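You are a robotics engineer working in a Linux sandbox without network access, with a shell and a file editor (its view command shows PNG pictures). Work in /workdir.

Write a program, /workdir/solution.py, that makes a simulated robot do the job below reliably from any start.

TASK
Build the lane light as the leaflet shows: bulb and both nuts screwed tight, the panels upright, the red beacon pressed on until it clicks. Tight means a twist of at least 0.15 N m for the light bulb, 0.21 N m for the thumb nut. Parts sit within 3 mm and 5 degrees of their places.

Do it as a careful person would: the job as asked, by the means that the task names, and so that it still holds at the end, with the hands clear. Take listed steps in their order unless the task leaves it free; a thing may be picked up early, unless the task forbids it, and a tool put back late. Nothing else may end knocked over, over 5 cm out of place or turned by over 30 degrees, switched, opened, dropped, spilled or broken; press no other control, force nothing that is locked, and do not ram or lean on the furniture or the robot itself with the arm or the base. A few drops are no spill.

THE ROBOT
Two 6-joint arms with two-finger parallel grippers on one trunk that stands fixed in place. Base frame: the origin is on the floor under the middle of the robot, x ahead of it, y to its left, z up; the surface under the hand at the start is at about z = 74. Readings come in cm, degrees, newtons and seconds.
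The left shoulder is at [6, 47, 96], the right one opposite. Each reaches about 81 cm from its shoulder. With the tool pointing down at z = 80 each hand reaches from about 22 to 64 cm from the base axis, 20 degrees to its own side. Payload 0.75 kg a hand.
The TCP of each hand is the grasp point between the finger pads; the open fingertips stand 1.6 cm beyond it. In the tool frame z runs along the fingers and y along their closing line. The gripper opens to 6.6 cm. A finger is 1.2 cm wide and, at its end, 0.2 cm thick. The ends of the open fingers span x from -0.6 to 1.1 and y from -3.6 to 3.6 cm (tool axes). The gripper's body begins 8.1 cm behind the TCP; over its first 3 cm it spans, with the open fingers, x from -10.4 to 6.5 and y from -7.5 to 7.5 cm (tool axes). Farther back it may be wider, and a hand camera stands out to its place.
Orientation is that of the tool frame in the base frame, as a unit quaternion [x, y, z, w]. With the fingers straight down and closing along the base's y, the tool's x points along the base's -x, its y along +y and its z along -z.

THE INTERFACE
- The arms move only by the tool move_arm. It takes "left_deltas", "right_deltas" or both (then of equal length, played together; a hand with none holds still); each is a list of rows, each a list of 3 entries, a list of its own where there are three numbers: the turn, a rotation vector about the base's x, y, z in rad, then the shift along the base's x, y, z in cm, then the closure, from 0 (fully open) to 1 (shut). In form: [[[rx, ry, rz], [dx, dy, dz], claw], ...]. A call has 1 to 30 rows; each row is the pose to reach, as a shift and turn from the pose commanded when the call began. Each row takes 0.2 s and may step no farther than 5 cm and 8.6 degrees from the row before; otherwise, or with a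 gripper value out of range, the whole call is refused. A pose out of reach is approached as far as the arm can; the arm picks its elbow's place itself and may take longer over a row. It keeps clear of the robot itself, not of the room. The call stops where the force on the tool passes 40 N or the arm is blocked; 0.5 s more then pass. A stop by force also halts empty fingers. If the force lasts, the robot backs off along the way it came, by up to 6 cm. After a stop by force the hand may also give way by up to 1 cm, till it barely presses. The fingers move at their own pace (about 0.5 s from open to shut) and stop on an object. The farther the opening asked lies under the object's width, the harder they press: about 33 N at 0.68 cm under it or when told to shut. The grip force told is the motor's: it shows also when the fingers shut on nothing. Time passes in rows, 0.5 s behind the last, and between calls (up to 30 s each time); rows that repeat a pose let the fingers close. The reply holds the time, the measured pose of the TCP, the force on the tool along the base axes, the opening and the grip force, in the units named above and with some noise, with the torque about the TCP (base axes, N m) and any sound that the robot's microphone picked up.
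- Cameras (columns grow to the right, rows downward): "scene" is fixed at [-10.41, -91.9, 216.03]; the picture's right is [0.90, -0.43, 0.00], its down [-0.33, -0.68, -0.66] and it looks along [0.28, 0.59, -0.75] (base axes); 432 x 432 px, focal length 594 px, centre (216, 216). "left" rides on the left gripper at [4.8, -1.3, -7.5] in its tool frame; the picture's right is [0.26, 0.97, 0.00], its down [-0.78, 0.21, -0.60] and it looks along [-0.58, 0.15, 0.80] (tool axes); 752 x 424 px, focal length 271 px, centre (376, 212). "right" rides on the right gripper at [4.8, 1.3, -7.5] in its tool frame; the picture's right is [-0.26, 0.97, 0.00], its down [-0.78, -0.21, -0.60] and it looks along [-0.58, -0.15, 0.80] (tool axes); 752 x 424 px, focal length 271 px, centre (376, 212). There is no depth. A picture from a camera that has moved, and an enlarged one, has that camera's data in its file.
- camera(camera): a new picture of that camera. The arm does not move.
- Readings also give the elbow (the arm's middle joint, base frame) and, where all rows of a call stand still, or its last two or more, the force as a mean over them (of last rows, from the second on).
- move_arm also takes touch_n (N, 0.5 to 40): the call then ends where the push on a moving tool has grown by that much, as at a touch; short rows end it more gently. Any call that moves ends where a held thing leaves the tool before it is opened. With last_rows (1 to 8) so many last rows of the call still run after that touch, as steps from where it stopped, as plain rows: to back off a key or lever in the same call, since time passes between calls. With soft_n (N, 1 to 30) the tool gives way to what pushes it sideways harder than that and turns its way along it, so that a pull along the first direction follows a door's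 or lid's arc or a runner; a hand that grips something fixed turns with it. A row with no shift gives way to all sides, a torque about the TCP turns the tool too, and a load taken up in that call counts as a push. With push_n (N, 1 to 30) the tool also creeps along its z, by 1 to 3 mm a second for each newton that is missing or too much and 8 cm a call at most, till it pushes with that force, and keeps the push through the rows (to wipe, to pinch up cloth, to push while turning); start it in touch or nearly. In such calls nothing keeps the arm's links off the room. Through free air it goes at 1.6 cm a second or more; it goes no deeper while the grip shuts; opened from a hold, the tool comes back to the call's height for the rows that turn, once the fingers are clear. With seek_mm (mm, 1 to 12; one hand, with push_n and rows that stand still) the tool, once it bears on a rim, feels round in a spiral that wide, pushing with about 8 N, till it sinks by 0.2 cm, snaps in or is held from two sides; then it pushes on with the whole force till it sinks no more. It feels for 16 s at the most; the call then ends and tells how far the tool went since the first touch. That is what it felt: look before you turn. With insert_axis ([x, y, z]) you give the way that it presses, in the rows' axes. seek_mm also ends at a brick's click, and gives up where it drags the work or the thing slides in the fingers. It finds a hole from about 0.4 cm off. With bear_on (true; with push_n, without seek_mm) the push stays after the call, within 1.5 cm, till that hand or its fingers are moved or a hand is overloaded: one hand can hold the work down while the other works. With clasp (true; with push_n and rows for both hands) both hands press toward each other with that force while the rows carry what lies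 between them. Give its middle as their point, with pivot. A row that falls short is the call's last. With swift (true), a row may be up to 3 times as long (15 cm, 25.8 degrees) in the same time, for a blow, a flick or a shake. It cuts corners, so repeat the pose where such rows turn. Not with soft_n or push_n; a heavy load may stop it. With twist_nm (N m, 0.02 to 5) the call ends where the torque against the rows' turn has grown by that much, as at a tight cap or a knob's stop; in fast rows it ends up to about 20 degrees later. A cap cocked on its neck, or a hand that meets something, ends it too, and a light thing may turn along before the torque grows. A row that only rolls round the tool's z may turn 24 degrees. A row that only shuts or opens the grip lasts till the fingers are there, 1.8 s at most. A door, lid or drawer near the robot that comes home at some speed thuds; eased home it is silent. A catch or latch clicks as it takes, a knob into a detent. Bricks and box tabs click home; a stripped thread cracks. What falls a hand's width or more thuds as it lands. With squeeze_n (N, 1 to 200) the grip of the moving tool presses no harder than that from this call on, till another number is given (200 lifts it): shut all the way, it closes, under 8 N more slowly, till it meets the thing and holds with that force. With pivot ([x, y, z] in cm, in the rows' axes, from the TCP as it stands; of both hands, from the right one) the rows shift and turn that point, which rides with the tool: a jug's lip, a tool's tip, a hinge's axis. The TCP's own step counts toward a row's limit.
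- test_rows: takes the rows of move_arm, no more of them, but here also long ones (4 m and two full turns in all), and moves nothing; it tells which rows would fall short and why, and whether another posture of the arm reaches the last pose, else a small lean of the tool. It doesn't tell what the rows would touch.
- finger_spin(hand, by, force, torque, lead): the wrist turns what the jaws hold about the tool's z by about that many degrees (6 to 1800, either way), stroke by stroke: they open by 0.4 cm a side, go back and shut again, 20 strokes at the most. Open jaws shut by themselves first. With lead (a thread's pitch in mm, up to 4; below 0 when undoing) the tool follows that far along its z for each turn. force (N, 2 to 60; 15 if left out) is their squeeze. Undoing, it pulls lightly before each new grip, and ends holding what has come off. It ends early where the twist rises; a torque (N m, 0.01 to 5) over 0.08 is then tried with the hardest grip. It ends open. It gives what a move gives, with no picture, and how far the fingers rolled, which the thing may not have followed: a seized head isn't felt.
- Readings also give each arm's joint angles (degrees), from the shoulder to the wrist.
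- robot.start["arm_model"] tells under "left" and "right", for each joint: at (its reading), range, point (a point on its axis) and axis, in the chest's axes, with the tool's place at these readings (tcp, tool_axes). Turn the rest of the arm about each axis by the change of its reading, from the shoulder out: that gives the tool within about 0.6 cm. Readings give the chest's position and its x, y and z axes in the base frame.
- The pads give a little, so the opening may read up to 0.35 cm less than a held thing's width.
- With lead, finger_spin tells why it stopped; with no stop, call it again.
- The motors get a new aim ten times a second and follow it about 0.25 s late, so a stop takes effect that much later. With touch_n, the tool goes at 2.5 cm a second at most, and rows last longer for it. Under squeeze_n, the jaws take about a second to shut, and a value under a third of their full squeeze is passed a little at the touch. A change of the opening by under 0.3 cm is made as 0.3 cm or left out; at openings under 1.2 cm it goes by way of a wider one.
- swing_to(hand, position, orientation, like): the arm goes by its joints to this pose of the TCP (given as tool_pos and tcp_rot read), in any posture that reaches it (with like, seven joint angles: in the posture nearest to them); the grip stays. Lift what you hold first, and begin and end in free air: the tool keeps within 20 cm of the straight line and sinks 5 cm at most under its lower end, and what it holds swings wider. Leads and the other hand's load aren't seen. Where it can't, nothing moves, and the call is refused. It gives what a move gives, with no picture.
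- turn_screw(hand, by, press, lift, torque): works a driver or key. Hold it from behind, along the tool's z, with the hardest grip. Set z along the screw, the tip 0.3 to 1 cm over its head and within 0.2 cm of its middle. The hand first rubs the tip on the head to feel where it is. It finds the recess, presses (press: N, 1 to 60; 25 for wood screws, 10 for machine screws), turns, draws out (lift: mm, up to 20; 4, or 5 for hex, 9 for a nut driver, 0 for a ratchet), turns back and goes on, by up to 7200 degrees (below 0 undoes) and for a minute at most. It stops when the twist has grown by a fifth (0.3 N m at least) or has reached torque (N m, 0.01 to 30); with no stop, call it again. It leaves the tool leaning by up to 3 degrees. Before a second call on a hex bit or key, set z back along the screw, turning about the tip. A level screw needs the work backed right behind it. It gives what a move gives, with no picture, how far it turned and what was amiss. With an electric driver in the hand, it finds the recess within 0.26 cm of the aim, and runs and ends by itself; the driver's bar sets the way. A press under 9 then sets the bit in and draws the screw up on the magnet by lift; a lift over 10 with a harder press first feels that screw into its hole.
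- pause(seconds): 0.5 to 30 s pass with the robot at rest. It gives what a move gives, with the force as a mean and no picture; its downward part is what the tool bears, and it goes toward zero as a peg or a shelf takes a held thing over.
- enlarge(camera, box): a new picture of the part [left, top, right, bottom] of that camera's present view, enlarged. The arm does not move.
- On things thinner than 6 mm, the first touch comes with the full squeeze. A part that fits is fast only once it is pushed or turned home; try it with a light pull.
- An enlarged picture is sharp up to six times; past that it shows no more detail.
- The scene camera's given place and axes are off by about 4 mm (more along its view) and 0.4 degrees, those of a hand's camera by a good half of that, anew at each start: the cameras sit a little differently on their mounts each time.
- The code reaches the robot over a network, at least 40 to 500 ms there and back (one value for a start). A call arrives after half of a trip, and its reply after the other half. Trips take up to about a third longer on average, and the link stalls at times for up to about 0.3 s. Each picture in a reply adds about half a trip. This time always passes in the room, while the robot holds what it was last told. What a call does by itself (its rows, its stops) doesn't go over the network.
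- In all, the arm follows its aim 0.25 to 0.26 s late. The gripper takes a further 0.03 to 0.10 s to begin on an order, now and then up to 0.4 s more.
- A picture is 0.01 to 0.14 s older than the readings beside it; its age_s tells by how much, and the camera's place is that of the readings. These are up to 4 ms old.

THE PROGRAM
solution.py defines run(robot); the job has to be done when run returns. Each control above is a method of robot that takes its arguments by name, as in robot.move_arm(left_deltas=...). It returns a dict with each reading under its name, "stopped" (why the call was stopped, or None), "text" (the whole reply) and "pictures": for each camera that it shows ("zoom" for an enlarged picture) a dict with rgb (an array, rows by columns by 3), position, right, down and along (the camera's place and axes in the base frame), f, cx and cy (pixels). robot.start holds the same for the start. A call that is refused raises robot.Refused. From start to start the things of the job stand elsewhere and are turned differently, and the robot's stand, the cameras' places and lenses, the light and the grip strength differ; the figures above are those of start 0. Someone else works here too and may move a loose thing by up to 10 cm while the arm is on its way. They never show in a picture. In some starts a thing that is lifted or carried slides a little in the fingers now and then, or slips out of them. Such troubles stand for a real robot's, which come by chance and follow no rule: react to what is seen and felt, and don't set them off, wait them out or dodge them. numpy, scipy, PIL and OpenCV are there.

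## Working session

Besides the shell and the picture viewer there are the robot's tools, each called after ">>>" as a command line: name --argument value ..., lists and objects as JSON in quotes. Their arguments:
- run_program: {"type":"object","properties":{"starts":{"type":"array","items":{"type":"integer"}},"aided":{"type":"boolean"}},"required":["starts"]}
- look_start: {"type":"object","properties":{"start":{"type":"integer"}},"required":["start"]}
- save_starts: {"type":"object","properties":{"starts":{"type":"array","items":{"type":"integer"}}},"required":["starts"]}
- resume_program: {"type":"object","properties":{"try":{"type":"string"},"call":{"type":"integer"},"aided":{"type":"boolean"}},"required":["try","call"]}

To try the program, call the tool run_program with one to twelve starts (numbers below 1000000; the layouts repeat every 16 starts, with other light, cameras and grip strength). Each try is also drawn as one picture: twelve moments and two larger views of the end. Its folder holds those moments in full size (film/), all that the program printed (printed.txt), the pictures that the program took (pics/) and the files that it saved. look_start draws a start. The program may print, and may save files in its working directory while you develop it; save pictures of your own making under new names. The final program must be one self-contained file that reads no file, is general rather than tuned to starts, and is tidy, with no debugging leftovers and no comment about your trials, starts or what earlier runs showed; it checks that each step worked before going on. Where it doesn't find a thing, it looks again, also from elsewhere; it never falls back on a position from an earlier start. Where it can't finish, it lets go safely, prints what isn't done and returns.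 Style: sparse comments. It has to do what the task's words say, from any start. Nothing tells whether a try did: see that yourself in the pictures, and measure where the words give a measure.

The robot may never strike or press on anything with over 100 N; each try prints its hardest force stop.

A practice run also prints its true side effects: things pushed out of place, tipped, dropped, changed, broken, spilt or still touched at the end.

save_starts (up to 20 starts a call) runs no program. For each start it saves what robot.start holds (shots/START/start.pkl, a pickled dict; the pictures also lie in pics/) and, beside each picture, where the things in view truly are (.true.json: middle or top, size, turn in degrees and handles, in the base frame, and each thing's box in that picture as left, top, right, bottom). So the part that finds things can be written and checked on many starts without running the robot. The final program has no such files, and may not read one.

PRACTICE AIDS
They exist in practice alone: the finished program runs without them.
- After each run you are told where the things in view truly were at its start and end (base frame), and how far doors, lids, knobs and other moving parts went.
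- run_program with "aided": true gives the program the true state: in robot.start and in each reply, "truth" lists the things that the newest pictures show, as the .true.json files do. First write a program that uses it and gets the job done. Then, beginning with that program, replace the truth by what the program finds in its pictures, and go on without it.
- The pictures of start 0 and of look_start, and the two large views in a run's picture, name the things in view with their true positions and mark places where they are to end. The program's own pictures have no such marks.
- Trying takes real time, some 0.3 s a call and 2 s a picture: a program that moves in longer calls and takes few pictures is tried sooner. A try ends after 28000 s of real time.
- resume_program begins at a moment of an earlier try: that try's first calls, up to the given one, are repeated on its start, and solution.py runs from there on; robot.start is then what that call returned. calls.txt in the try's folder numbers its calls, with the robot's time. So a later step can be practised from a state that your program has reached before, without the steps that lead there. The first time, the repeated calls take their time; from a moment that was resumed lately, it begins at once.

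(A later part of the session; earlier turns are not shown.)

```bash
cd /workdir; cat src/d_vision.py src/e_kin.py src/f_belief.py
```

```text
from c_parts import *


# ---------------------------------------------------------------- pictures

GAMMA = 2.2
BLEED = 0.28
HUES = {BLUE: 0, GREEN: 1, RED: 2, BRASS: 3, WOOD: 3, DARK: 4}


def hues(rgb):
    """How blue, green, red, yellow and dark each white-balanced colour is."""
    r, g, b = np.moveaxis(rgb, -1, 0)
    return np.stack([(b - np.maximum(r, 0.8 * g)) / (b + r + 14), (g - np.maximum(r, 0.9 * b)) / (g + r + 14),
                     (r - np.maximum(g, b)) / (r + g + 14), (0.5 * (r + g) - b) / (0.5 * (r + g) + b + 14),
                     -0.6 * np.log(r + g + b + 30)], -1)


def painted(rgb, paint):
    blue, green, red, yellow, dark = np.moveaxis(hues(rgb), -1, 0)
    return {BLUE: blue > 0.2, GREEN: green > 0.1, RED: (red > 0.25) & (rgb[..., 1] < 1.5 * rgb[..., 2] + 10),
            BRASS: (yellow > 0.24) & (red < 0.2), WOOD: (yellow > 0.12) & (yellow < 0.4) & (red > 0.05) & (red < 0.25),
            WHITE: (np.ptp(rgb, axis=-1) < 0.25 * rgb.mean(-1)) & (rgb.mean(-1) > 60)}[paint]


def balance(rgb):
    """Channel gains that make the table a neutral grey."""
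    pixels = rgb[::3, ::3].reshape(-1, 3).astype(float) + 1
    light = pixels.mean(1)
    plain = (np.ptp(pixels, axis=1) < 0.3 * light) & (light > 0.55 * np.percentile(light, 90))
    grey = np.median(pixels[plain] if plain.sum() > 50 else pixels, axis=0)
    return grey.mean() / grey


class Picture:
    def __init__(self, data, gains):
        rgb = data["rgb"] * gains
        rgb *= 140 / (np.percentile(rgb[::3, ::3].max(2), 80) + 1)
        self.linear = cv2.GaussianBlur((rgb / 128).astype(np.float32) ** GAMMA, (0, 0), 0.7)
        self.f, self.centre = float(data["f"]), np.array([data["cx"], data["cy"]], float)
        self.size = np.array(self.linear.shape[1::-1])
        axes = np.array([data["right"], data["down"], data["along"]], float).T
        self.told = pose(data["position"], Rotation.from_matrix(axes).as_matrix())

    def shrunk(self, k):
        small, k = copy.copy(self), int(max(1, k))
        small.f, small.centre, small.size = self.f / k, self.centre / k, self.size // k
        small.linear = cv2.resize(self.linear[:small.size[1] * k, :small.size[0] * k], small.size.tolist(),
                                  interpolation=cv2.INTER_AREA)
        return small

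    def pixel(self, P):
        return self.centre + self.f * P[..., :2] / np.maximum(P[..., 2:], 0.1)

    def ray(self, uv):
        xy = (np.asarray(uv, float) - self.centre) / self.f
        return unit(np.concatenate([xy, np.ones_like(xy[..., :1])], -1))

    def within(self, uv, margin=0):
        return ((uv > margin) & (uv < self.size - margin)).all(-1)

    def colour(self, uv):
        grid = (uv - 0.5).astype(np.float32).reshape(len(uv), -1, 2)
        linear = cv2.remap(self.linear, grid, None, cv2.INTER_LINEAR, borderMode=cv2.BORDER_REPLICATE)
        return 128 * linear.reshape(uv.shape[:-1] + (3,)) ** (1 / GAMMA)

    @property
    def rgb(self):
        return 128 * self.linear ** (1 / GAMMA)


def cast(bodies, rays):
    """First hit of camera rays among (shape, pose in the camera) pairs: distance, paint, index."""
    depth, paint, owner = np.full(len(rays), 1e4), np.full(len(rays), NOTHING), np.full(len(rays), -1)
    for n, (shape, T) in enumerate(bodies):
        middle = apply(T, shape.middle)
        near = np.nonzero(middle @ middle - np.maximum(rays @ middle, 0) ** 2 < shape.radius ** 2)[0]
        if len(near):
            d, p = shape.cast(inv(T)[:3, 3], rays[near] @ T[:3, :3])
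            first = d < depth[near]
            depth[near[first]], paint[near[first]], owner[near[first]] = d[first], p[first], n
    return depth, paint, owner


class Edges:
    """The edges of one part that a picture should show, with the paints on their two sides."""

    def __init__(self, picture, shape, T, others=(), spacing=5.0, clear=3.0):
        self.picture = picture
        points, tangents = shape.outline(inv(T)[:3, 3], spacing / picture.f)
        P = apply(T, points)
        uv = picture.pixel(P)
        along = picture.pixel(apply(T, points + 0.01 * tangents)) - uv
        keep = picture.within(uv, 4) & (P[:, 2] > 2) & (norm(along, axis=1) > 0.0012 * picture.f / norm(P, axis=1))
        points, P, uv, normal = points[keep], P[keep], uv[keep], unit(along[keep])[:, ::-1] * [1, -1]
        bodies = [(shape, T), *others]
        sides = np.array([-clear, -0.3, 0.3, clear])
        probes = picture.ray(uv + sides[:, None, None] * normal).reshape(-1, 3)
        depth, paint, owner = (a.reshape(4, -1) for a in cast(bodies, probes))
        far = norm(P, axis=1)
        own = ((owner[1:3] == 0) & (depth[1:3] < far + 1.5)).any(0)
        keep = own & (paint[1] != paint[2]) & (paint[0] != paint[3]) & (paint != FINGER).all(0)
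        keep &= (cast(bodies, unit(P))[0] > far - 0.25) & ((owner[1:3] == 0) & (paint[1:3] != GLARE)).any(0)
        self.points, self.normal, self.paints = points[keep], normal[keep], paint[1:3, keep].T
        self.wanted = np.zeros((len(self.points), 5))
        for paint, channel in HUES.items():
            self.wanted[:, channel] += 1.0 * (self.paints[:, 1] == paint) - (self.paints[:, 0] == paint)
        self.tinted = np.abs(self.wanted).sum(1) > 0

    def strength(self, uv, offsets):
        """How well the picture shows each edge (0 to 1) when it is moved by these pixel offsets."""
        at = uv[:, None] + offsets
        a, b = (self.picture.colour(at + s * self.normal[:, None]) for s in (-2.5, 2.5))
        tint = np.einsum("nok,nk->no", hues(b) - hues(a), self.wanted) / 0.35
        light = np.abs(np.log((b.sum(-1) + 30) / (a.sum(-1) + 30))) / 0.2
        return np.where(self.tinted[:, None], np.clip(tint, 0, 1), 0.6 * np.clip(light, 0, 1)) * self.picture.within(at)

    def search(self, T, reach):
        """The three likeliest places of each edge along its normal, and their weights."""
        self.uv = self.picture.pixel(apply(T, self.points))
        steps = np.arange(-int(reach) - 4, int(reach) + 5.0)
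        profile = self.picture.colour(self.uv[:, None] + steps[:, None] * self.normal[:, None])
        linear = (profile / 128) ** GAMMA
        slope = norm(linear[:, 2:] - linear[:, :-2], axis=2)
        left, mid, right = slope[:, 1:-3], slope[:, 2:-2], slope[:, 3:-1]
        tint = hues(profile)
        tint = np.einsum("nok,nk->no", tint[:, 6:] + tint[:, 5:-1] - tint[:, :-6] - tint[:, 1:-5], self.wanted) / 2
        light = norm(profile[:, 4:-2] - profile[:, 2:-4], axis=2) / (norm(profile[:, 3:-3], axis=2) + 25)
        score = np.where(self.tinted[:, None], np.clip((tint - 0.1) / 0.25, 0, 1) * np.clip(light / 0.06, 0, 1),
                         0.7 * np.clip((light - 0.022) / 0.06, 0, 1))
        score = score * (mid >= left) * (mid > right) * (1 + 0.05 * light)
        offset = steps[3:-3] + np.clip(0.5 * (left - right) / np.minimum(left + right - 2 * mid, -1e-6), -0.5, 0.5)
        offset -= BLEED * self.wanted[:, :4].sum(1, keepdims=True)
        best = np.argsort(-score, axis=1)[:, :3]
        self.found, self.score = np.take_along_axis(offset, best, 1), np.take_along_axis(score, best, 1)

    def misfit(self, T, scale):
        """Residuals in pixels, robust weights, and the Jacobian for a nudge of T."""
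        P = apply(T, self.points)
        error = ((self.picture.pixel(P) - self.uv) * self.normal).sum(1)[:, None] - self.found
        weight = self.score / (1 + (error / scale) ** 2) ** 2
        pick = np.arange(len(P)), weight.argmax(1)
        grad = np.c_[self.normal, -(self.normal * P[:, :2]).sum(1) / P[:, 2]] * self.picture.f / P[:, 2:]
        return error[pick], weight[pick], np.c_[grad, np.cross(P - T[:3, 3], grad)]


class Fit:
    def __init__(self, T, info=np.zeros((6, 6)), count=0, shown=0, surprise=0.0):
        self.T, self.info, self.count, self.shown, self.surprise = T, info, count, shown, surprise
        self.share, self.merit = count / max(shown, 1), count - 0.5 * shown - 0.3 * surprise
        self.good = self.share > 0.6 and count >= 14 and surprise < 40


def fit(picture, shape, T, mean, prior, others, reaches):
    """Pose of a part in the camera, starting from T; `prior` is the information matrix about `mean`."""
    for reach in reaches:
        edges = Edges(picture, shape, T, others, spacing=7.0 if reach > 5 else 5.0)
        if len(edges.points) < 5:
            return Fit(T)
        edges.search(T, reach)
        for shrink in (0.7, 0.55, 0.45, 0.4, 0.4):
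            error, weight, J = edges.misfit(T, reach * shrink)
            weight = weight / (0.6 * reach) ** 2
            info = (J.T * weight) @ J
            T = nudged(T, -np.linalg.solve(info + prior, (J.T * weight) @ error + prior @ between(mean, T)))
    good, offset = (np.abs(error) < 1.3) & (weight > 0.01), between(mean, T)
    return Fit(T, info, int(good.sum()), len(good), offset @ prior @ offset)


def slide(picture, shape, T, others, reach, tries=3):
    """Scores and pixel offsets, of up to `reach`, at which the part's edges match best."""
    edges = Edges(picture, shape, T, others, spacing=8.0)
    if len(edges.points) < 6:
        return []
    grid = np.arange(-(reach // 2), reach // 2 + 1) * 2.0
    offsets = np.stack(np.meshgrid(grid, grid), -1).reshape(-1, 2)
    score, found = edges.strength(picture.pixel(apply(T, edges.points)), offsets).mean(0), []
    for _ in range(tries):
        if score.max() > 0:
            found.append((score.max(), offsets[score.argmax()]))
            score[norm(offsets - found[-1][1], axis=1) < 5] = -1
    return found


def locate(picture, shape, T, S, others):
    """The best fit of a part that is expected at T with covariance S, from several beginnings."""
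    middle, prior = apply(T, shape.middle), np.linalg.inv(S)
    far = norm(middle)
    across = np.eye(3) - np.outer(middle, middle) / far ** 2
    doubt = max(np.trace(across @ (L @ S @ L.T)[:3, :3]) for L in map(lever, shape.corners @ T[:3, :3].T)) ** 0.5
    reach, starts = 2.5 * doubt * picture.f / far, [T]
    if reach > 7:
        small = picture.shrunk(min(reach / 14, picture.f * shape.radius / far / 30))
        uv = small.pixel(middle)
        for _, offset in slide(small, shape, T, others, min(reach * small.f / picture.f, 50)):
            starts.append(turned(T, np.cross(small.ray(uv), small.ray(uv + offset)), np.zeros(3)))
        starts = [fit(small, shape, start, T, prior, others, (9, 5)).T for start in starts]
    best = max((fit(picture, shape, start, T, prior, others, (6, 4, 2.5)) for start in starts), key=lambda f: f.merit)
    rng = np.random.default_rng(0)
    for _ in range(10):
        if not 0.3 < best.share < 0.93:
            break
        jolt = np.linalg.cholesky(np.linalg.inv(prior / 2 + best.info / (5 * best.count))) @ rng.normal(size=6)
        best = max(best, fit(picture, shape, nudged(best.T, jolt), T, prior, others, (10, 6, 4, 2.5)), key=lambda f: f.merit)
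    return best


def coated(picture, kind, T, others):
    """The share of a part's visible surface that has its paint."""
    shape = kind.shape
    rays = unit(apply(T, shape.middle) + shape.radius * np.random.default_rng(0).uniform(-1, 1, (1500, 3)))
    _, paint, owner = cast([(shape, T), *others], rays)
    uv = picture.pixel(rays[(owner == 0) & (paint == kind.paint)])
    uv = uv[picture.within(uv)]
    return painted(picture.colour(uv), kind.paint).mean() if len(uv) else 0.0
from d_vision import *


# ---------------------------------------------------------------- kinematics

JOINTS = [0, 1, 3, 4, 5, 6]
LONGEST = 59.9


class Chain:
    """Forward and inverse kinematics of one arm, with angles in degrees."""

    def __init__(self, model, chest):
        at = np.array(model["at"])[JOINTS]
        self.limits = np.array(model["range"])[JOINTS]
        self.axes = unit(np.array(model["axis"])[JOINTS])
        self.points = np.array(model["point"])[JOINTS] + chest
        self.tool = pose(np.array(model["tcp"]) + chest, Rotation.from_matrix(np.array(model["tool_axes"]).T).as_matrix())
        self.tool, self.axes, self.points = self.frames(-at)
        self.axes = np.round(self.axes)
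        self.tool[:3, :3] = np.round(self.tool[:3, :3])
        self.shoulder = self.points[1]
        self.points[:, 1] = self.tool[1, 3] = self.shoulder[1]
        self.points[0, 0] = self.shoulder[0]
        self.points[[3, 5], 0] = self.tool[0, 3] = self.points[4, 0]
        self.upper, self.fore = (self.points[b] - self.points[a] for a, b in ((1, 2), (2, 4)))
        self.hand = norm(self.tool[:3, 3] - self.points[4])

    def frames(self, q):
        """The tool's pose, and each joint's axis and a point on it."""
        R, p, axes, points = np.eye(3), np.zeros(3), [], []
        for axis, point, angle in zip(self.axes, self.points, rad(q)):
            axes.append(R @ axis)
            points.append(R @ point + p)
            R = R @ rot(axis * angle)
            p = points[-1] - R @ point
        return pose(p, R) @ self.tool, np.array(axes), np.array(points)

    def forward(self, q):
        return self.frames(q)[0]

    def jacobian(self, q, point):
        _, axes, points = self.frames(q)
        return rad(np.hstack([np.cross(axes, point - points), axes]).T)

    def weight(self, q):
        """Gravity's torque on each joint, in N m."""
        T, axes, points = self.frames(q)
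        masses = [(points[[1, 2]].mean(0), 0.8, 2), (points[[2, 4]].mean(0), 0.75, 4),
                  (0.55 * points[4] + 0.45 * T[:3, 3] - 0.8 * T[:3, 0], 0.85, 6)]
        return sum(-0.0981 * kg * np.cross(axes, p - points)[:, 2] * (np.arange(6) < n) for p, kg, n in masses)

    def solve(self, T):
        """Elbow-up joint angles for one tool pose or a stack of them, and the degrees left to the nearest limit."""
        wrist = T[..., :3, 3] - self.hand * T[..., :3, 2] - self.shoulder
        d, a, b = norm(wrist, axis=-1), norm(self.upper), norm(self.fore)
        heading = np.arctan2(wrist[..., 1], wrist[..., 0])
        rise = np.arcsin(wrist[..., 2] / d) + np.arccos(np.clip((a * a + d * d - b * b) / (2 * a * d), -1, 1))
        bend = np.pi - np.arccos(np.clip((a * a + b * b - d * d) / (2 * a * b), -1, 1))
        shoulder = np.arctan2(self.upper[2], self.upper[0]) - rise
        pitch = np.arctan2(self.fore[2], self.fore[0]) - (rise - bend)
        R = Rotation.from_euler("ZY", np.stack([heading, pitch], -1).reshape(-1, 2)).inv().as_matrix()
        R = R.reshape(T[..., :3, :3].shape) @ T[..., :3, :3]
        s = self.axes[0, 2]
        q = deg(np.stack([s * heading, shoulder, pitch - shoulder, s * np.arctan2(R[..., 1, 2], R[..., 0, 2]),
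                          np.arccos(np.clip(R[..., 2, 2], -1, 1)), s * np.arctan2(R[..., 2, 1], -R[..., 2, 0])], -1))
        room = np.minimum(q - self.limits[:, 0], self.limits[:, 1] - q).min(-1) - 4
        return q, np.minimum.reduce([room, q[..., 4] - 15, 8 * (LONGEST - d), 3 * (d - 22)])

    def links(self, q):
        T, axes, points = self.frames(q)
        bodies = [(WRIST, T)]
        for a, b in ((1, 2), (2, 4)):
            z = unit(points[b] - points[a])
            bodies.append((LINK, pose(points[a], np.array([np.cross(axes[1], z), axes[1], z]).T)))
        return bodies
from e_kin import *


# ---------------------------------------------------------------- belief

class Belief:
    """An extended Kalman filter over the errors of all poses, cameras and joint readings."""

    def __init__(self):
        self.P, self.members = np.zeros((0, 0)), []

    def enrol(self, member, covariance):
        n = len(self.P)
        self.P = np.pad(self.P, (0, len(covariance)))
        self.P[n:, n:] = covariance
        self.members.append(member)
        return slice(n, len(self.P))

    def update(self, J, S, offset, info):
        PJ = self.P @ J.T
        step = PJ @ np.linalg.solve(S, offset)
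        self.P -= PJ @ np.linalg.solve(np.eye(6) + info @ S, info) @ PJ.T
        self.P = (self.P + self.P.T) / 2
        for member in self.members:
            member.absorb(step[member.slot])


class Body:
    """An uncertain pose, in the base frame or in that of a parent."""

    def __init__(self, belief, parent=None, T=pose(), covariance=np.zeros((6, 6))):
        self.belief, self.parent, self.T = belief, parent, T
        self.slot = belief.enrol(self, covariance)

    def absorb(self, step):
        self.T = nudged(self.T, step)

    def put(self, parent, T, covariance):
        self.parent, self.T, P = parent, T, self.belief.P
        P[self.slot] = 0
        P[:, self.slot] = 0
        P[self.slot, self.slot] = covariance

    def loosen(self, covariance):
        self.belief.P[self.slot, self.slot] += covariance

    @property
    def pose(self):
        return self.parent.pose @ self.T if self.parent else self.T

    def jacobian(self):
        above = self.parent.pose if self.parent else pose()
        J = np.zeros((6, len(self.belief.P)))
        J[:, self.slot] = twice(above[:3, :3])
        return J + lever(above[:3, :3] @ self.T[:3, 3]) @ self.parent.jacobian() if self.parent else J


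def relative(a, b):
    """Pose of b in the frame of a, and its Jacobian for the filter."""
    A, B = a.pose, b.pose
    return inv(A) @ B, twice(A[:3, :3].T) @ (b.jacobian() - lever(B[:3, 3] - A[:3, 3]) @ a.jacobian())


def on_table(shift, yaw):
    return spread([shift, shift, 0.02], [0.15, 0.15, yaw])


class Thing(Body):
    def __init__(self, belief, kind):
        super().__init__(belief)
        self.kind, self.known, self.fitted = kind, False, False

    def lay(self, T, shift=0.5, yaw=5.0):
        self.put(None, T, on_table(shift, yaw))
        self.known = True


class Eye(Body):
    def __init__(self, belief, name, data, arm=None):
        self.name, self.arm, self.gains = name, arm, balance(data["rgb"])
        self.plain = Picture(data, self.gains)
        self.mount = inv(arm.pose) @ self.plain.told if arm else self.plain.told
        super().__init__(belief, arm, self.mount, spread(0.22, 0.22) if arm else spread(0.6, 0.4))
```

```bash
cd /workdir; cat src/g_arm.py src/h_sight.py
```

```text
from f_belief import *


# ---------------------------------------------------------------- arms

FRICTION = np.array([0.10, 0.10, 0.10, 0.11, 0.18, 0.10])
SAG = np.array([0.0, 0.146, 0.17, 0.6, 0.0, 0.0])
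OFFSETS = np.array([0.6, 0.6, 1.1, 1.7, 1.1, 1.8])
FLEX = np.array([0.0, 0.1, 0.3, 0.3, 0.3, 0.0])
PLAY = np.array([0.12, 0.08, 0.10, 0.20, 0.15, 0.20])
SUBSETS = np.array(list(itertools.product((0.0, 1.0), repeat=6)))


class Trouble(Exception):
    """A step that did not work and may be tried again."""


class Arm:
    """One arm. Its true pose is its reading plus joint offsets, flex and play, which the filter learns."""

    def __init__(self, robot, belief, name):
        start = robot.start
        self.robot, self.belief, self.name = robot, belief, name
        self.side = 1 if name == "left" else -1
        self.chain = Chain(start["arm_model"][name], np.array(start["chest position"]))
        self.errors, self.claw, self.held = np.zeros(18), 0.0, None
        self.slot = belief.enrol(self, np.diag(np.r_[OFFSETS, FLEX, PLAY] ** 2))
        self.q = None
        self.note(start)
        self.command = self.holding(self.q)
        self.eye = Eye(belief, name, start["pictures"][name], self)

    def absorb(self, step):
        self.errors = self.errors + step
        self.pose = self.chain.forward(self.q + self.bend(self.q))

    def bend(self, q):
        return self.errors[:6] + self.errors[6:12] * self.chain.weight(q) + self.errors[12:]

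    def jacobian(self):
        J, joints = np.zeros((6, len(self.belief.P))), self.chain.jacobian(self.q, self.pose[:3, 3])
        J[:, self.slot] = np.hstack([joints, joints * self.chain.weight(self.q), joints])
        return J

    def note(self, reply):
        self.gap, self.force = reply[self.name + "_finger_gap"], np.array(reply[self.name + "_ft_force"])
        self.torque = np.array(reply[self.name + "_wrist_torque"])
        q = np.array(reply[self.name + "_joint angles"])[JOINTS]
        place = self.chain.forward(q)[:3, 3]
        J = self.chain.jacobian(q, place)[:3]
        self.sense(q + J.T @ np.linalg.solve(J @ J.T + 0.7 * np.eye(3), reply[self.name + "_tool_pos"] - place))

    def sense(self, q):
        if self.q is not None:
            moved = np.abs(q - self.q)
            self.forget(np.exp(-moved / 25 - moved.max() / 60))
        self.q = q
        self.absorb(0)

    def forget(self, kept):
        """Lets the play of the joints take new values."""
        play, P = np.arange(self.slot.stop - 6, self.slot.stop), self.belief.P
        P[play] *= kept[:, None]
        P[:, play] *= kept
        P[play, play] += (1 - kept ** 2) * PLAY ** 2
        self.errors[12:] *= kept

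    def aim(self, T):
        """Joint readings that bring the true tool to T."""
        q = self.chain.solve(T)[0]
        return q - self.bend(q - self.errors[:6])

    def bodies(self, q=None, gap=None):
        links = self.chain.links(self.q + self.bend(self.q) if q is None else q)
        return links + [(finger_boxes(self.gap if gap is None else gap), links[0][1])]

    def holding(self, q):
        """The joint command that just bears the arm's weight at q."""
        return q - SAG * self.chain.weight(q)

    def friction(self, q):
        return FRICTION + 0.1 * np.abs(self.chain.weight(q))

    @property
    def slack(self):
        return self.command - self.holding(self.q)

    def send(self, commands, **options):
        """One call through these joint commands."""
        rows = [between(self.chain.forward(self.command), self.chain.forward(c)) for c in commands]
        rows = [[d[3:].tolist(), d[:3].tolist(), float(self.claw)] for d in rows]
        reply = self.robot.move_arm(**{self.name + "_deltas": rows}, **options)
        self.note(reply)
        self.command = self.q if reply["stopped"] else commands[-1]
        return reply

    def follow(self, path, step=3.0, touching=False, ease=1.0, **options):
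        """Goes through joint readings, leading each joint by its friction. Returns the last reply."""
        rows, q, slack = [], self.q, self.slack
        for goal in path:
            band = self.friction(goal)
            lead = np.where(np.abs(goal - q) > 0.02, np.sign(goal - q) * band, np.clip(slack, -band, band))
            lead = np.where(lead * slack < 0, slack + ease * (lead - slack), lead)
            move = between(self.chain.forward(q), self.chain.forward(goal))
            n = int(max(norm(move[:3]) / step, deg(norm(move[3:])) / 5.5, np.abs(goal - q).max() / 5)) + 1
            rows += [(q + (goal - q) * k / n, slack + (lead - slack) * min(1, k / 2 + (n < 2))) for k in range(1, n + 1)]
            q, slack = goal, lead
        for i in range(0, len(rows), 30):
            before = self.q
            reply = self.send([self.holding(q) + lead for q, lead in rows[i:i + 30]], **options)
            if reply["stopped"]:
                break
        if not touching and not reply["stopped"]:
            sliding = (np.sign(lead) * (self.q - before) > 0.15) & (np.abs(lead) >= band)
            self.command = self.command + np.where(sliding, 0.4 * (lead - self.slack), 0)
            self.command = self.holding(self.q) + np.clip(self.slack, -1.1 * band, 1.1 * band)
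        return reply

    def straight(self, goal, step=1.5, **options):
        start, shift = self.pose, between(self.pose, goal)
        n = int(max(norm(shift[:3]) / step, deg(norm(shift[3:])) / 5)) + 1
        return self.follow([self.aim(nudged(start, shift * k / n)) for k in range(1, n + 1)], **options)

    def settle(self, goal, point, tolerance, tries=10):
        """Brings a point of the tool and the tool's turn within tolerance, reversing as few joints as it can."""
        for _ in range(tries):
            now = self.pose @ pose(point)
            error = between(now, goal @ pose(point)) / tolerance
            if np.abs(error).max() < 1:
                return True
            J = self.chain.jacobian(self.q, now[:3, 3]) / tolerance[:, None]
            Js = J * SUBSETS[:, None]
            moves = np.linalg.solve(Js.transpose(0, 2, 1) @ Js + 0.02 * np.eye(6), (error @ Js)[..., None])[..., 0]
            scatter = SUBSETS * (0.02 + 0.2 * np.abs(np.sign(moves) * self.friction(self.q) - self.slack))
            cost = ((moves @ J.T - error) ** 2).sum(1) + ((scatter * norm(J, axis=0)) ** 2).sum(1)
            cost[0] = np.inf
            if self.follow([self.q + moves[cost.argmin()]], ease=0.85)["stopped"]:
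                raise Trouble("the hand met something")
        return False

    def shake(self, strength):
        """Jiggles the joints about their command, less and less, so that friction lets go."""
        amplitude = strength * (self.friction(self.q) + [0.3, 0.0, 0.15, 0.5, 0.5, 0.5])
        phases = np.arange(10)[:, None] * np.pi * np.array([0.5, 1, 1, 1, 0.5, 1]) + [0, 0, np.pi, 0, np.pi / 2, 0]
        return self.send([*(self.command + amplitude * np.cos(phases) * np.linspace(1.2, 0.5, 10)[:, None]), self.command])

    def relax(self):
        self.send([self.holding(self.q)] * 2)

    def grip(self, gap, squeeze=200):
        """Opens the fingers to this gap, or with 0 shuts them with at most this force."""
        self.claw = float(np.clip(1 - gap / JAWS, 0, 1))
        return self.send([self.command] * 3, squeeze_n=squeeze)
from g_arm import *


# ---------------------------------------------------------------- sight

BENCH = np.array([[15.0, -58.0], [82.0, 62.0]])


class Sight:
    """The cameras, and what is known of the arms and the things."""

    def __init__(self, robot):
        self.robot, self.belief = robot, Belief()
        self.arms = [Arm(robot, self.belief, name) for name in ("left", "right")]
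        self.scene = Eye(self.belief, "scene", robot.start["pictures"]["scene"])
        kinds = [LAMP, RACK, HOLDER, ROOF, BEACON, BULB, NUT, NUT, *PANELS]
        self.things = [Thing(self.belief, kind) for kind in kinds]
        self.lamp, self.rack, self.holder, self.roof, self.beacon, self.bulb = self.things[:6]
        self.nuts, self.panels = self.things[6:8], self.things[8:]
        self.parked, self.bench = set(), BENCH

    def shoot(self, eye, points=None, pad=1.5):
        """A picture, enlarged round the given points; None if they are out of view."""
        box, size = None, eye.plain.size
        if points is not None:
            P = apply(inv(eye.pose), points)
            uv, pad = eye.plain.pixel(P), pad * eye.plain.f / max(P[:, 2].min(), 3)
            lo, hi = np.maximum(uv.min(0) - pad, 0), np.minimum(uv.max(0) + pad, size)
            if (hi - lo < 2.2 * pad).any() and not eye.plain.within(uv).any():
                return None
            part = max(((hi - lo) / size).max(), 1 / 6)
            corner = np.clip((lo + hi - part * size) / 2, 0, size * (1 - part))
            box = np.r_[corner, corner + part * size].tolist() if part < 0.8 else None
        if box:
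            return Picture(self.robot.enlarge(camera=eye.name, box=box)["pictures"]["zoom"], eye.gains)
        return Picture(self.robot.camera(camera=eye.name)["pictures"][eye.name], eye.gains)

    def blockers(self, eye, thing):
        bodies = [(t.kind.shape, t.pose) for t in self.things if t.known and t is not thing]
        for arm in self.arms:
            bodies += [(finger_hulls(arm.gap, grow=0.1), arm.pose)] if arm is eye.arm else arm.bodies()
        return [(shape, inv(eye.pose) @ T) for shape, T in bodies]

    def expected(self, eye, picture, body, shape):
        T, J = relative(eye, body)
        middle = apply(T, shape.middle)
        far = norm(middle)
        S = J @ self.belief.P @ J.T + spread(0.012 + 0.0002 * far, 0.08)
        S[:3, :3] += np.outer(middle, middle) * (0.002 + 0.3 * far / (picture.f * shape.radius)) ** 2
        return T, J, S

    def match(self, eye, picture, body, shape, others, widen=1.0):
        """Fits a body's edges within what the filter allows, without changing the filter."""
        T, _, S = self.expected(eye, picture, body, shape)
        return locate(picture, shape, T, S * widen ** 2, others)

    def learn(self, eye, picture, body, shape, found):
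        T, J, S = self.expected(eye, picture, body, shape)
        self.belief.update(J, S, between(T, found.T), found.info)

    def measure(self, eye, picture, thing):
        if picture is None:
            return Fit(None)
        shape, others = thing.kind.shape, self.blockers(eye, thing)
        found = self.match(eye, picture, thing, shape, others)
        if thing is self.lamp and found.share < 0.85 and found.shown > 60:
            wider = self.match(eye, picture, thing, shape, others, 4)
            if wider.good and wider.count > 1.1 * found.count:
                self.belief.P *= 4
                found = wider
        if found.good:
            self.learn(eye, picture, thing, shape, found)
        return found

    def look(self, eye, things, points=None, pad=1.5):
        """Measures these things, in this order, in a new picture."""
        picture = self.shoot(eye, points, pad)
        return [self.measure(eye, picture, thing) for thing in things]

    def outline(self, thing):
        return apply(thing.pose, thing.kind.shape.corners)

    def calibrate(self, arm):
        """Finds how the hand's camera sits, from the fingertips."""
        for gap in (0.6, 3.0):
            arm.grip(gap)
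            picture = self.shoot(arm.eye, apply(arm.pose, [(0, -2, 1.6), (0, 2, 1.6), (0, 0, -1)]), 1.0)
            fingers = finger_hulls(arm.gap, DARK)
            found = self.match(arm.eye, picture, arm, fingers, ())
            if found.good:
                self.learn(arm.eye, picture, arm, fingers, found)

    def spots(self, eye, picture, thing, kind, near):
        """Places on the table, the likeliest first, where a patch of the kind's paint and size stands out."""
        hidden = np.zeros(picture.size[::-1], np.uint8)
        for shape, T in self.blockers(eye, thing):
            for middle, half in zip(shape.middles, shape.halves) if not shape.hulls else ():
                P = apply(T, middle + half * np.array(list(itertools.product((-1, 1), repeat=3))))
                if P[:, 2].min() > 3:
                    cv2.fillConvexPoly(hidden, cv2.convexHull(picture.pixel(P).astype(np.int32)), 1)
        axes = [np.arange(lo, hi, np.clip(kind.size / 3, 0.6, 1.5)) for lo, hi in BENCH.T]
        places = np.stack(np.meshgrid(*axes, apply(kind.resting(0, 0, 0), kind.anchor)[2]), -1).reshape(-1, 3)
        P = apply(inv(eye.pose), places)
        keep = picture.within(picture.pixel(P)) & (P[:, 2] > 5)
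        places, P, angle = places[keep], P[keep], np.arange(12)[:, None] * np.pi / 6
        if not len(P):
            return []
        e1 = unit(np.cross(P, [0, 1, 0]))
        ring = kind.size * (np.cos(angle) * e1[:, None] + np.sin(angle) * np.cross(unit(P), e1)[:, None])
        uvs = [picture.pixel(P[:, None] + k * ring) for k in (np.resize([0.7, 0.45], 12)[:, None], 1.4)]
        inner, outer = (picture.colour(uv) for uv in uvs)
        cells = [np.clip(uv.astype(int), 0, picture.size - 1) for uv in uvs]
        seen = picture.within(uvs[0]) & (hidden[cells[0][..., 1], cells[0][..., 0]] == 0)
        inside = painted(inner, kind.paint)
        if kind.paint == WHITE:
            seen &= painted(outer, WHITE) | ~inside
            votes = np.where(inside, np.clip(np.log((inner.sum(-1) + 9) / (outer.sum(-1) + 9)) / 0.2, -1, 1), -1)
        else:
            votes = 1.0 * inside - 0.6 * painted(outer, kind.paint) * (hidden[cells[1][..., 1], cells[1][..., 0]] == 0)
        score, found = (votes * seen).sum(1) / np.maximum(seen.sum(1), 8), []
        if near is not None:
            score *= np.where(norm(places - near, axis=1) < 15, 1, 0.6)
        while score.max() > (0.1 if kind is FULL_RACK else 0.22) and len(found) < 4:
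            found.append(places[score.argmax()])
            score[norm(places - found[-1], axis=1) < 1.5 + 1.2 * kind.size] = 0
        return found

    def find(self, eye, picture, thing, near=None):
        """Searches a picture for a thing that rests on the table."""
        kind, thing.known = FULL_RACK if thing is self.rack else thing.kind, False
        shape, best = kind.shape, None
        yaws = np.arange(0, 360 if kind is BULB else kind.period or 1, 10 if shape.radius > 8 else 15)
        for place in self.spots(eye, picture, thing, kind, near):
            doubt = 1.0 + 0.6 * kind.size
            close = self.shoot(eye, place[None], norm(shape.corners - kind.anchor, axis=1).max() + doubt / 2)
            camera, others, tries = eye.pose, self.blockers(eye, thing), []
            far = norm(place - camera[:3, 3])
            small = close.shrunk(close.f / far * shape.radius / 36)
            for yaw in yaws:
                T = kind.resting(0, 0, yaw)
                T = shifted(T, place - apply(T, kind.anchor))
                for score, offset in slide(small, shape, inv(camera) @ T, others, doubt * small.f / far, 1):
                    ray = camera[:3, :3] @ small.ray(small.pixel(apply(inv(camera), place)) + offset)
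                    tries.append((score, shifted(T, camera[:3, 3] + ray * (place[2] - camera[2, 3]) / ray[2] - place)))
            for _, T in sorted(tries, key=lambda t: -t[0])[:4]:
                thing.put(None, T, on_table(0.8, 7))
                found = self.match(eye, close, thing, shape, others)
                whole = len(Edges(close, shape, found.T).points)
                merit = found.share * min(1, found.shown / (0.6 * whole + 1)) ** 0.5
                if found.good and merit > (best[0] if best else 0.62) and coated(close, kind, found.T, others) > 1.35 - merit:
                    best = merit, camera @ found.T, close
                if best and best[0] > 0.88:
                    break
            if best and best[0] > 0.72:
                break
        if best:
            heading = yaw_of(best[1] @ inv(kind.rest)) if kind is not BULB else deg(np.arctan2(*best[1][1::-1, 2]))
            thing.lay(kind.resting(*best[1][:2, 3], heading), 0.8, 7)
            found = self.match(eye, best[2], thing, shape, self.blockers(eye, thing))
            thing.loosen(spread([20, 20, 0.15 * (thing is self.lamp)], [0, 0, 20]))
            self.learn(eye, best[2], thing, shape, found)
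        return bool(best)
```

```bash
cd /workdir; cat src/i_plan.py src/j_scout.py src/k_hand.py
```

```text
from h_sight import *


# ---------------------------------------------------------------- planning

ROOM = Shape([slab(70, 150, 0, TABLE, NOTHING, x=84)] + [slab(90, 20, 0, 200, NOTHING, x=50, y=y) for y in (-86, 86)])
LEAFLET = Shape([((0, -28, 0), (15, 28, 29), NOTHING)])


@functools.lru_cache(None)
def grasps(kind):
    """Tool poses in the part's frame, and what each costs."""
    half = kind.shape.halves[0, 0]
    offsets = np.array([0, -0.3, 0.3, -0.6, 0.6]) * half if kind in PANELS else [0.0]
    turns = range(0, 180, 15) if kind is ROOF else [0]
    steepest = 78 if kind is BULB else 66
    options = list(itertools.product(offsets, turns, range(-steepest, steepest + 1, 6)))
    poses = [grasp(kind, tilt, turn, offset) for offset, turn, tilt in options]
    return np.array(poses), np.array([(tilt / 30) ** 2 + 0.15 * abs(offset) for offset, _, tilt in options])


def grasp(kind, tilt, turn=0, offset=0):
    pad = [TIP[0] * min(1, 0.3 + abs(tilt) / 15), 0, TIP[2] - kind.depth]
    return pose((offset, 0, kind.grip), rot_z(turn) @ rot_y(-tilt) @ DOWN) @ inv(pose(pad))


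def opening(kind):
    return min(JAWS, kind.width + 2.2)


def facing(arm, place, point, pitch):
    """The tool pose that puts the hand's camera at a place, seeing a point `pitch` degrees off the fingers' line."""
    d = np.array(point) - place
    R = rot_z(deg(np.arctan2(d[1], d[0]))) @ rot_y(pitch - deg(np.arctan2(norm(d[:2]), -d[2]))) @ DOWN
    return pose(place - R @ arm.eye.mount[:3, 3], R)


class Site:
    """A pose at which one arm is to take or leave a part, with the grasps that it can use there."""

    def __init__(self, planner, arm, thing, T, lift, ignore=()):
        kind = thing.kind
        self.arm, self.kind, self.T = arm, kind, T
        self.grasps, self.prices = grasps(kind)
        self.poses = np.array([T @ pose(R=rot_z(a)) for a in range(0, 360, kind.period or 15)])
        self.obstacles = planner.obstacles(arm, (thing, *ignore), False)
        tools, self.costs, self.checked = self.poses @ self.grasps[:, None], 0, {}
        for height in (0, lift):
            q, room = arm.chain.solve(tools + pose(UP * height) - pose())
            self.costs += np.where(room > 4, 4 / np.maximum(room, 1) + 0.2 * (q[..., [3, 5]] ** 2).sum(-1) / 1e4, np.inf)
        self.bounds = self.costs.min(1)

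    def best(self, g):
        """Cost and part pose of the best way to use grasp g."""
        if g not in self.checked:
            best = np.inf, None
            for s in np.argsort(self.costs[g]):
                if self.costs[g, s] < best[0]:
                    cost = self.costs[g, s] + crowding(self.arm, self.poses[s] @ self.grasps[g], opening(self.kind), self.obstacles)
                    best = (cost, self.poses[s]) if cost < best[0] else best
            self.checked[g] = best
        return self.checked[g]


def crowding(arm, tool, gap, obstacles):
    """A cost that grows as the arm comes near things."""
    *links, fingers = arm.bodies(arm.chain.solve(tool)[0], gap)
    body = clearance(solids(links), obstacles)
    if body < 0.6:
        return np.inf
    tips = clearance(solids([fingers]), obstacles, 1.0)
    return np.inf if tips < 0.02 else 1.5 / body + 0.3 / (tips + 0.2)


class Carry:
    """One arm taking a part from one site to another."""

    def __init__(self, a, b):
        self.arm, self.cost = a.arm, np.inf
        bounds = a.prices + a.bounds + b.bounds
        for g in np.argsort(bounds):
            if bounds[g] + 1.2 >= self.cost:
                break
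            if np.isfinite(b.best(g)[0]) and a.prices[g] + a.best(g)[0] + b.best(g)[0] < self.cost:
                self.cost, self.grasp = a.prices[g] + a.best(g)[0] + b.best(g)[0], a.grasps[g]
                self.start, self.end, self.site = inv(a.T) @ a.best(g)[1], inv(b.T) @ b.best(g)[1], b.T


class Planner(Sight):
    def other(self, arm):
        return self.arms[arm is self.arms[0]]

    def obstacles(self, arm, ignore=(), with_arm=True):
        bodies = [(ROOM, pose())] + [(t.kind.shape, t.pose) for t in self.things if t.known and t not in ignore]
        if self.lamp.known:
            bodies.append((LEAFLET, pose(np.r_[self.lamp.pose[:2, 3] + (17, 0), TABLE], rot_y(20))))
        return solids(bodies + (self.other(arm).bodies() if with_arm else []))

    def route(self, arm, goal):
        """Joint readings on a free way to the goal."""
        obstacles, start = self.obstacles(arm, [arm.held]), arm.q
        bend = arm.bend((start + goal) / 2)

        def room(q):
            bodies = arm.bodies(q + bend)
            if arm.held:
                bodies.append((arm.held.kind.shape, bodies[0][1] @ arm.held.T))
            return clearance(solids(bodies), obstacles), bodies[0][1][:3, 3]

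        def free(path):
            for a, b in zip(path, path[1:]):
                n = int((np.abs(b - a) * [1, 1, 1, 0.4, 0.4, 0.3]).max() / 2) + 2
                for share in np.random.default_rng(0).permutation(np.linspace(0, 1, n)):
                    gap, place = room(a + (b - a) * share)
                    if gap < min(3.0, *(g - 0.3 + 0.15 * norm(place - p) for g, p in ends)) or place[0] < 14:
                        return False
            return True

        def above(q, height):
            lifted, spare = arm.chain.solve(raised(arm.chain.forward(q), height))
            return lifted if spare > 0 else q + height * np.array([0, -1, 0, 0, 0.5, 0])

        ends = [room(start), room(goal)]
        for a, b in sorted(itertools.product((0, 5, 10, 16, 24), repeat=2), key=sum):
            path = [start, above(start, a), above(goal, b), goal]
            if free(path):
                return path[1:]
        rng = np.random.default_rng(1)
        for _ in range(300):
            a, b = (above(q, rng.uniform(0, 20)) for q in (start, goal))
            via = above((start + goal) / 2, 15) + rng.normal(0, [15, 12, 15, 15, 15, 15])
            if arm.chain.solve(arm.chain.forward(via))[1] > 0 and free([start, a, via, b, goal]):
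                return [a, via, b, goal]
        raise Trouble("no free way for the arm")

    def lookout(self, arm, point, places, pitch):
        """Of these camera places, the reachable one at which the arm hides least from the scene camera."""
        camera, obstacles, options = self.scene.pose, self.obstacles(arm, [arm.held], False), []
        table = np.array([(x, y, TABLE + 3) for x in range(25, 70, 4) for y in range(-42, 50, 4)], float)
        weights = 1 + 8 * (norm(table - point, axis=1) < 16)
        for place in places:
            tool = facing(arm, np.array(place, float), point, pitch)
            q, room = arm.chain.solve(tool)
            if room > 8 and clearance(solids(arm.bodies(q, JAWS)), obstacles) > 3.5:
                hidden = cast([(s, inv(camera) @ T) for s, T in arm.bodies(q)], unit(apply(inv(camera), table)))[2] >= 0
                options.append((weights @ hidden + 0.5 * abs(norm(place - np.array(point)) - 45), tool))
        return min(options, key=lambda option: option[0])[1] if options else None

    def post(self, arm, points, busy):
        """A tool pose from which this hand's camera sees the points diagonally, clear of the busy bodies."""
        middle, options = points.mean(0), []
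        obstacles = [np.vstack(pair) for pair in zip(self.obstacles(arm, (), False), solids(busy))]
        for bearing, far, rise in itertools.product(range(75, 170, 10), (26, 32, 40, 50), (22, 32, 45)):
            place = middle + rot_z(arm.side * bearing) @ rot_y(-rise) @ [far, 0, 0]
            tool = facing(arm, place, middle, 26)
            q, room = arm.chain.solve(tool)
            if room > 8 and tool[0, 3] > 16 and clearance(solids(arm.bodies(q, JAWS)), obstacles, 5) > 4.5:
                depth = cast([(shape, shifted(T, -place)) for shape, T in busy], unit(points - place))[0]
                hidden = (depth < norm(points - place, axis=1) - 1).mean()
                options.append((6 * hidden + (bearing - 135) ** 2 / 600 + far / 12 + rise / 30, tool))
        return min(options, key=lambda option: option[0])[1] if options else None

    def free_spots(self, thing):
        """Resting poses on parts of the table that are known to be there and empty."""
        kind, (lo, hi) = thing.kind, self.bench
        others = solids([(t.kind.shape, t.pose) for t in self.things if t.known and t is not thing])
        for x, y in itertools.product(np.arange(lo[0] + 1, hi[0], 3.0), np.arange(lo[1], hi[1], 3.0)):
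            for yaw in range(0, 360 if kind is BULB else kind.period or 1, 30):
                T = kind.resting(x, y, yaw)
                if apply(T, kind.shape.corners)[:, 0].min() > lo[0] - 1 and clearance(solids([(kind.shape, T)]), others) > 3:
                    yield T

    def plan(self, thing, seat, lift, stages=()):
        """The cheapest chain of carries that takes a part to its seat, if need be by way of a stage or the table."""
        def sites(T, height):
            return [Site(self, arm, thing, T, height) for arm in self.arms]

        def cheapest(a, b):
            return min(map(Carry, a, b), key=lambda carry: carry.cost)

        first, last = sites(thing.pose, 4), sites(seat, lift)
        targets = [(last, [])] + [(stage, [cheapest(stage, last)]) for stage in (sites(T, 4) for T in stages)]
        price = lambda chain: sum(carry.cost + 1.5 for carry in chain)
        best = min(([cheapest(first, target)] + rest for target, rest in targets), key=price)
        if price(best) > 8.5 + 3 * len(stages) and thing.kind not in PANELS:
            shoulders = [min(self.arms, key=lambda arm: norm(arm.chain.shoulder - T[:3, 3])).chain.shoulder
                         for T in (thing.pose, seat)]
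            spots = sorted(self.free_spots(thing), key=lambda T: sum(max(norm(T[:2, 3] - s[:2]), 45) ** 4 for s in shoulders))
            for tried, spot in enumerate(spots[:150]):
                middle = sites(spot, 4)
                onward = min(([cheapest(middle, target)] + rest for target, rest in targets), key=price)
                if price(onward) + 3 < price(best):
                    best = min(best, [cheapest(first, middle)] + onward, key=price)
                if tried > 24 and np.isfinite(price(best)):
                    break
        return best if np.isfinite(price(best)) else None
from i_plan import *


# ---------------------------------------------------------------- getting about and finding things

class Scout(Planner):
    def travel(self, arm, tool):
        stopped = arm.follow(self.route(arm, arm.aim(tool)))["stopped"]
        if stopped:
            raise Trouble(f"the {arm.name} arm was stopped: {stopped}")

    def park(self, arm):
        """Takes a hand to its own side, from where its camera watches the lamp."""
        if arm not in self.parked:
            point = raised(self.lamp.pose, 10)[:3, 3] if self.lamp.known else np.array([46.0, 6.0, 80.0])
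            places = [(x, arm.side * y, z) for x in (18, 26, 34, 42) for y in (40, 46, 52) for z in (104, 111, 118)]
            arm.claw = 0.0
            self.travel(arm, self.lookout(arm, point, places, 26))
            self.parked.add(arm)

    def engage(self, arm):
        self.park(self.other(arm))
        self.parked.discard(arm)

    def attend(self, arm, tools, points):
        """Posts the other hand where it sees the points while this one works at these tool poses."""
        busy = arm.bodies() + [body for tool in tools for body in arm.bodies(arm.aim(tool))]
        tool = self.post(self.other(arm), points, busy)
        if tool is not None:
            self.parked.discard(self.other(arm))
            self.travel(self.other(arm), tool)
            self.look(self.other(arm).eye, [self.lamp], self.outline(self.lamp))

    def scan(self, eye, missing, near):
        picture = self.shoot(eye)
        if eye.arm and self.lamp.known:
            self.measure(eye, picture, self.lamp)
        for thing in list(missing):
            if (self.lamp.known or thing is self.lamp) and self.find(eye, picture, thing, near):
                missing.remove(thing)
                for part, slot in zip(self.panels, SLOTS) if thing is self.rack else ():
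                    part.put(thing, slot, spread([0.4, 0.08, 0.05], [2.0, 0.3, 0.8]))
                    part.known = True
        return not missing

    def search(self, things, near=None):
        """Finds things on the table: from the scene camera, then with the hands' cameras from place after place."""
        missing = list(things)
        for thing in missing:
            thing.known = False
        if self.scan(self.scene, missing, near):
            return
        points = [(x, y) for y in (-24, 30, 0) for x in (35, 58)]
        if near is not None:
            points = [near[:2]] + sorted(points, key=lambda p: norm(p - near[:2]))
        for x, y in points:
            arm, point = self.arms[int(y < 0)], np.array([x, y, TABLE])
            places = [(min(x, 50) - back, y + arm.side * out, z) for back in (3, 10) for out in (0, 10, 20) for z in (108, 115)]
            tool = self.lookout(arm, point, places, 14)
            if tool is not None:
                self.engage(arm)
                self.travel(arm, tool)
                if self.scan(arm.eye, missing, near) or self.scan(self.scene, missing, near):
                    return
        raise Trouble("did not find the " + ", ".join(thing.kind.name for thing in missing))

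    def survey(self):
        for arm in self.arms:
            self.calibrate(arm)
            self.park(arm)
        self.search(self.things[:8])
        places = np.array([thing.pose[:2, 3] for thing in self.things[:8]])
        self.bench = places.min(0) - 1, places.max(0)
        self.parked.clear()
        for arm in self.arms:
            self.park(arm)
            self.look(arm.eye, [self.lamp, self.roof, self.holder])
            self.look(arm.eye, [self.lamp], self.outline(self.lamp))
from j_scout import *


# ---------------------------------------------------------------- taking and leaving parts

def within(across, height, lean, yaw):
    return np.r_[across, across, height, rad([lean, lean, yaw])]


class Handler(Scout):
    def confirm(self, arm, thing):
        """Checks with the hand's camera that a thing still lies where it was."""
        if thing.parent is None:
            thing.loosen(on_table(0.15, 1.0))
        if not self.look(arm.eye, [thing], self.outline(thing))[0].good:
            raise Trouble(f"the {thing.kind.name} is not where it was")

    def watch(self, arm, target, points, slip=1.0):
        """Measures the held part and its target, from its own hand and from the other one."""
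        thing = arm.held
        thing.loosen(spread([0.15 * slip, 0.02 * slip, 0.15 * slip], [0.3 * slip, 2.0 * slip, 0.3 * slip]))
        fits = self.look(arm.eye, [thing, target], np.vstack([self.outline(thing), points]))
        for eye in (self.other(arm).eye, self.scene):
            fits += self.look(eye, [target, thing], points, 3.0)
        return fits

    def pick(self, thing, carry):
        arm, kind, way = carry.arm, thing.kind, carry.start @ carry.grasp
        goal = lambda height: raised(thing.pose @ way, height)
        self.engage(arm)
        arm.claw = 1 - opening(kind) / JAWS
        clear = kind.shape.corners[:, 2].max() - kind.grip + kind.depth
        self.travel(arm, goal(clear + 3))
        self.confirm(arm, thing)
        arm.straight(goal(clear + 0.7))
        self.confirm(arm, thing)
        arm.settle(goal(clear + 0.3), TIP, within(0.15, 0.4, 1.5, 1.5))
        arm.straight(goal(0.15))
        self.confirm(arm, thing)
        arm.settle(goal(0), TIP, within(0.1, 0.15, 1.5, 1.5))
        arm.grip(0)
        if not -min(0.45, 0.6 * kind.width) < arm.gap - kind.width < 0.25:
            raise Trouble(f"the {kind.name} was not gripped")
        T = inv(arm.pose) @ thing.pose @ carry.start
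        T[1, 3] = -(T[:3, :3] @ (UP * kind.grip))[1]
        thing.put(arm, T, spread([0.2, 0.05, 0.2], [1.5, 3, 1.5]))
        arm.held = thing
        arm.straight(raised(arm.pose, 4))
        if arm.gap < 0.4 * kind.width:
            raise Trouble(f"the {kind.name} did not come along")
        self.look(arm.eye, [thing], self.outline(thing))

    def present(self, arm, target, seat, depth, tip, tolerance):
        """Brings the held part over its seat on the target, `depth` short of home."""
        thing = arm.held
        goal = lambda height: raised(target.pose @ seat, depth + height) @ inv(thing.T)
        points = lambda: apply(raised(target.pose @ seat, depth), tip)
        point = lambda: apply(thing.T, np.mean(tip, 0))
        self.travel(arm, goal(3))
        self.look(arm.eye, [target])
        self.attend(arm, [goal(-depth)], points())
        self.watch(arm, target, points())
        arm.straight(goal(1.0))
        for _ in range(5):
            self.watch(arm, target, points(), 0.2)
            if np.abs(between(arm.pose @ pose(point()), goal(0.4) @ pose(point())) / tolerance).max() < 1:
                break
            arm.settle(goal(0.4), point(), 0.7 * tolerance)
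        return goal

    def release(self, arm, parent, T, covariance):
        thing, arm.held = arm.held, None
        thing.put(parent, T, covariance)
        arm.relax()
        arm.grip(opening(thing.kind))

    def sink(self, arm, goal, depth, stride):
        """Lowers the held part until it is `depth` under its mouth or bears on something. Returns how deep it got."""
        reached, extra = goal(0)[2, 3] - arm.pose[2, 3], 0.0
        while reached < depth and extra < 0.7:
            arm.straight(goal(-min(reached + stride, depth + 0.2) - extra), step=0.6, touching=True)
            before, reached = reached, goal(0)[2, 3] - arm.pose[2, 3]
            if reached - before < 0.12:
                extra += 0.25 + (arm.force[2] > 7)
        return reached

    def arc(self, thing, T):
        """The arm, grasp and range of angles with which a part standing at T is best turned."""
        best, angles = (0, None), np.arange(0, -360, -10)
        for arm, tilt in itertools.product(self.arms, sorted(range(-48, 49, 6), key=abs)):
            hold, obstacles = grasp(thing.kind, tilt), self.obstacles(arm, [thing], False)
            tools = np.array([T @ pose(R=rot_z(a)) @ hold for a in angles])
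            free = np.minimum(*(arm.chain.solve(tools + pose(UP * h) - pose())[1] for h in (0, 2.5))) > 4
            if min(free.sum() * 10, 200) - 2 * abs(tilt) > best[0]:
                free = [ok and np.isfinite(crowding(arm, tool, opening(thing.kind), obstacles)) for ok, tool in zip(free, tools)]
                runs = [(free[i:] + free[:i] + [False]).index(False) for i in range(len(free))]
                span = min(10 * max(runs) - 10, 270)
                if min(span, 200) - 2 * abs(tilt) > best[0]:
                    first = angles[np.argmax(runs)] - (10 * max(runs) - 10 - span) / 2
                    best = min(span, 200) - 2 * abs(tilt), (arm, hold, first, span)
        if best[1] is None:
            raise Trouble(f"no hand can turn the {thing.kind.name}")
        return best[1]

    def height(self, arm, thing):
        """Measures how high a part stands on the lamp."""
        thing.loosen(spread([0.01, 0.01, 0.15], 0.1))
        points = self.outline(thing)
        self.look(arm.eye, [self.lamp, thing])
        self.look(self.other(arm).eye, [self.lamp, thing], points, 4)
        return thing.T[2, 3]

    def screw(self, thing, xy, home, pitch, squeeze, twist):
        kind, z = thing.kind, thing.T[2, 3]
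        arm, hold, first, span = self.arc(thing, self.lamp.pose @ pose((*xy, z)))
        tool = lambda angle, z: self.lamp.pose @ flat(*xy, angle, z) @ hold
        self.engage(arm)
        arm.claw = 1 - opening(kind) / JAWS
        self.travel(arm, tool(first, z + 2.5))
        z = self.height(arm, thing)
        arm.straight(tool(first, z))
        for stroke in range(40):
            z = self.height(arm, thing)
            arm.settle(tool(first, z), TIP, within(0.12, 0.15, 1.5, 4))
            arm.grip(0, squeeze)
            turns = np.linspace(0, span, int(span / 5) + 1)[1:]
            reply = arm.follow([arm.aim(tool(first - a, z - pitch * a / 360)) for a in turns], touching=True, twist_nm=twist)
            done = (first - yaw_of(inv(self.lamp.pose) @ arm.pose @ inv(hold)) + 30) % 360 - 30
            SAY(stroke, z, first, span, done, reply["stopped"], arm.gap, arm.force, arm.torque, TXT(reply))
            arm.grip(opening(kind))
            z -= pitch * done / 360
            thing.T[2, 3] = z
            if reply["stopped"] and done < 25 and z < home + 0.1:
                break
            arm.follow([arm.aim(tool(first - a, z)) for a in np.linspace(done, 0, int(abs(done) / 5) + 2)[1:]])
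        arm.straight(raised(arm.pose, 4))
        return self.height(arm, thing)


class Job(Handler):
    pass
```

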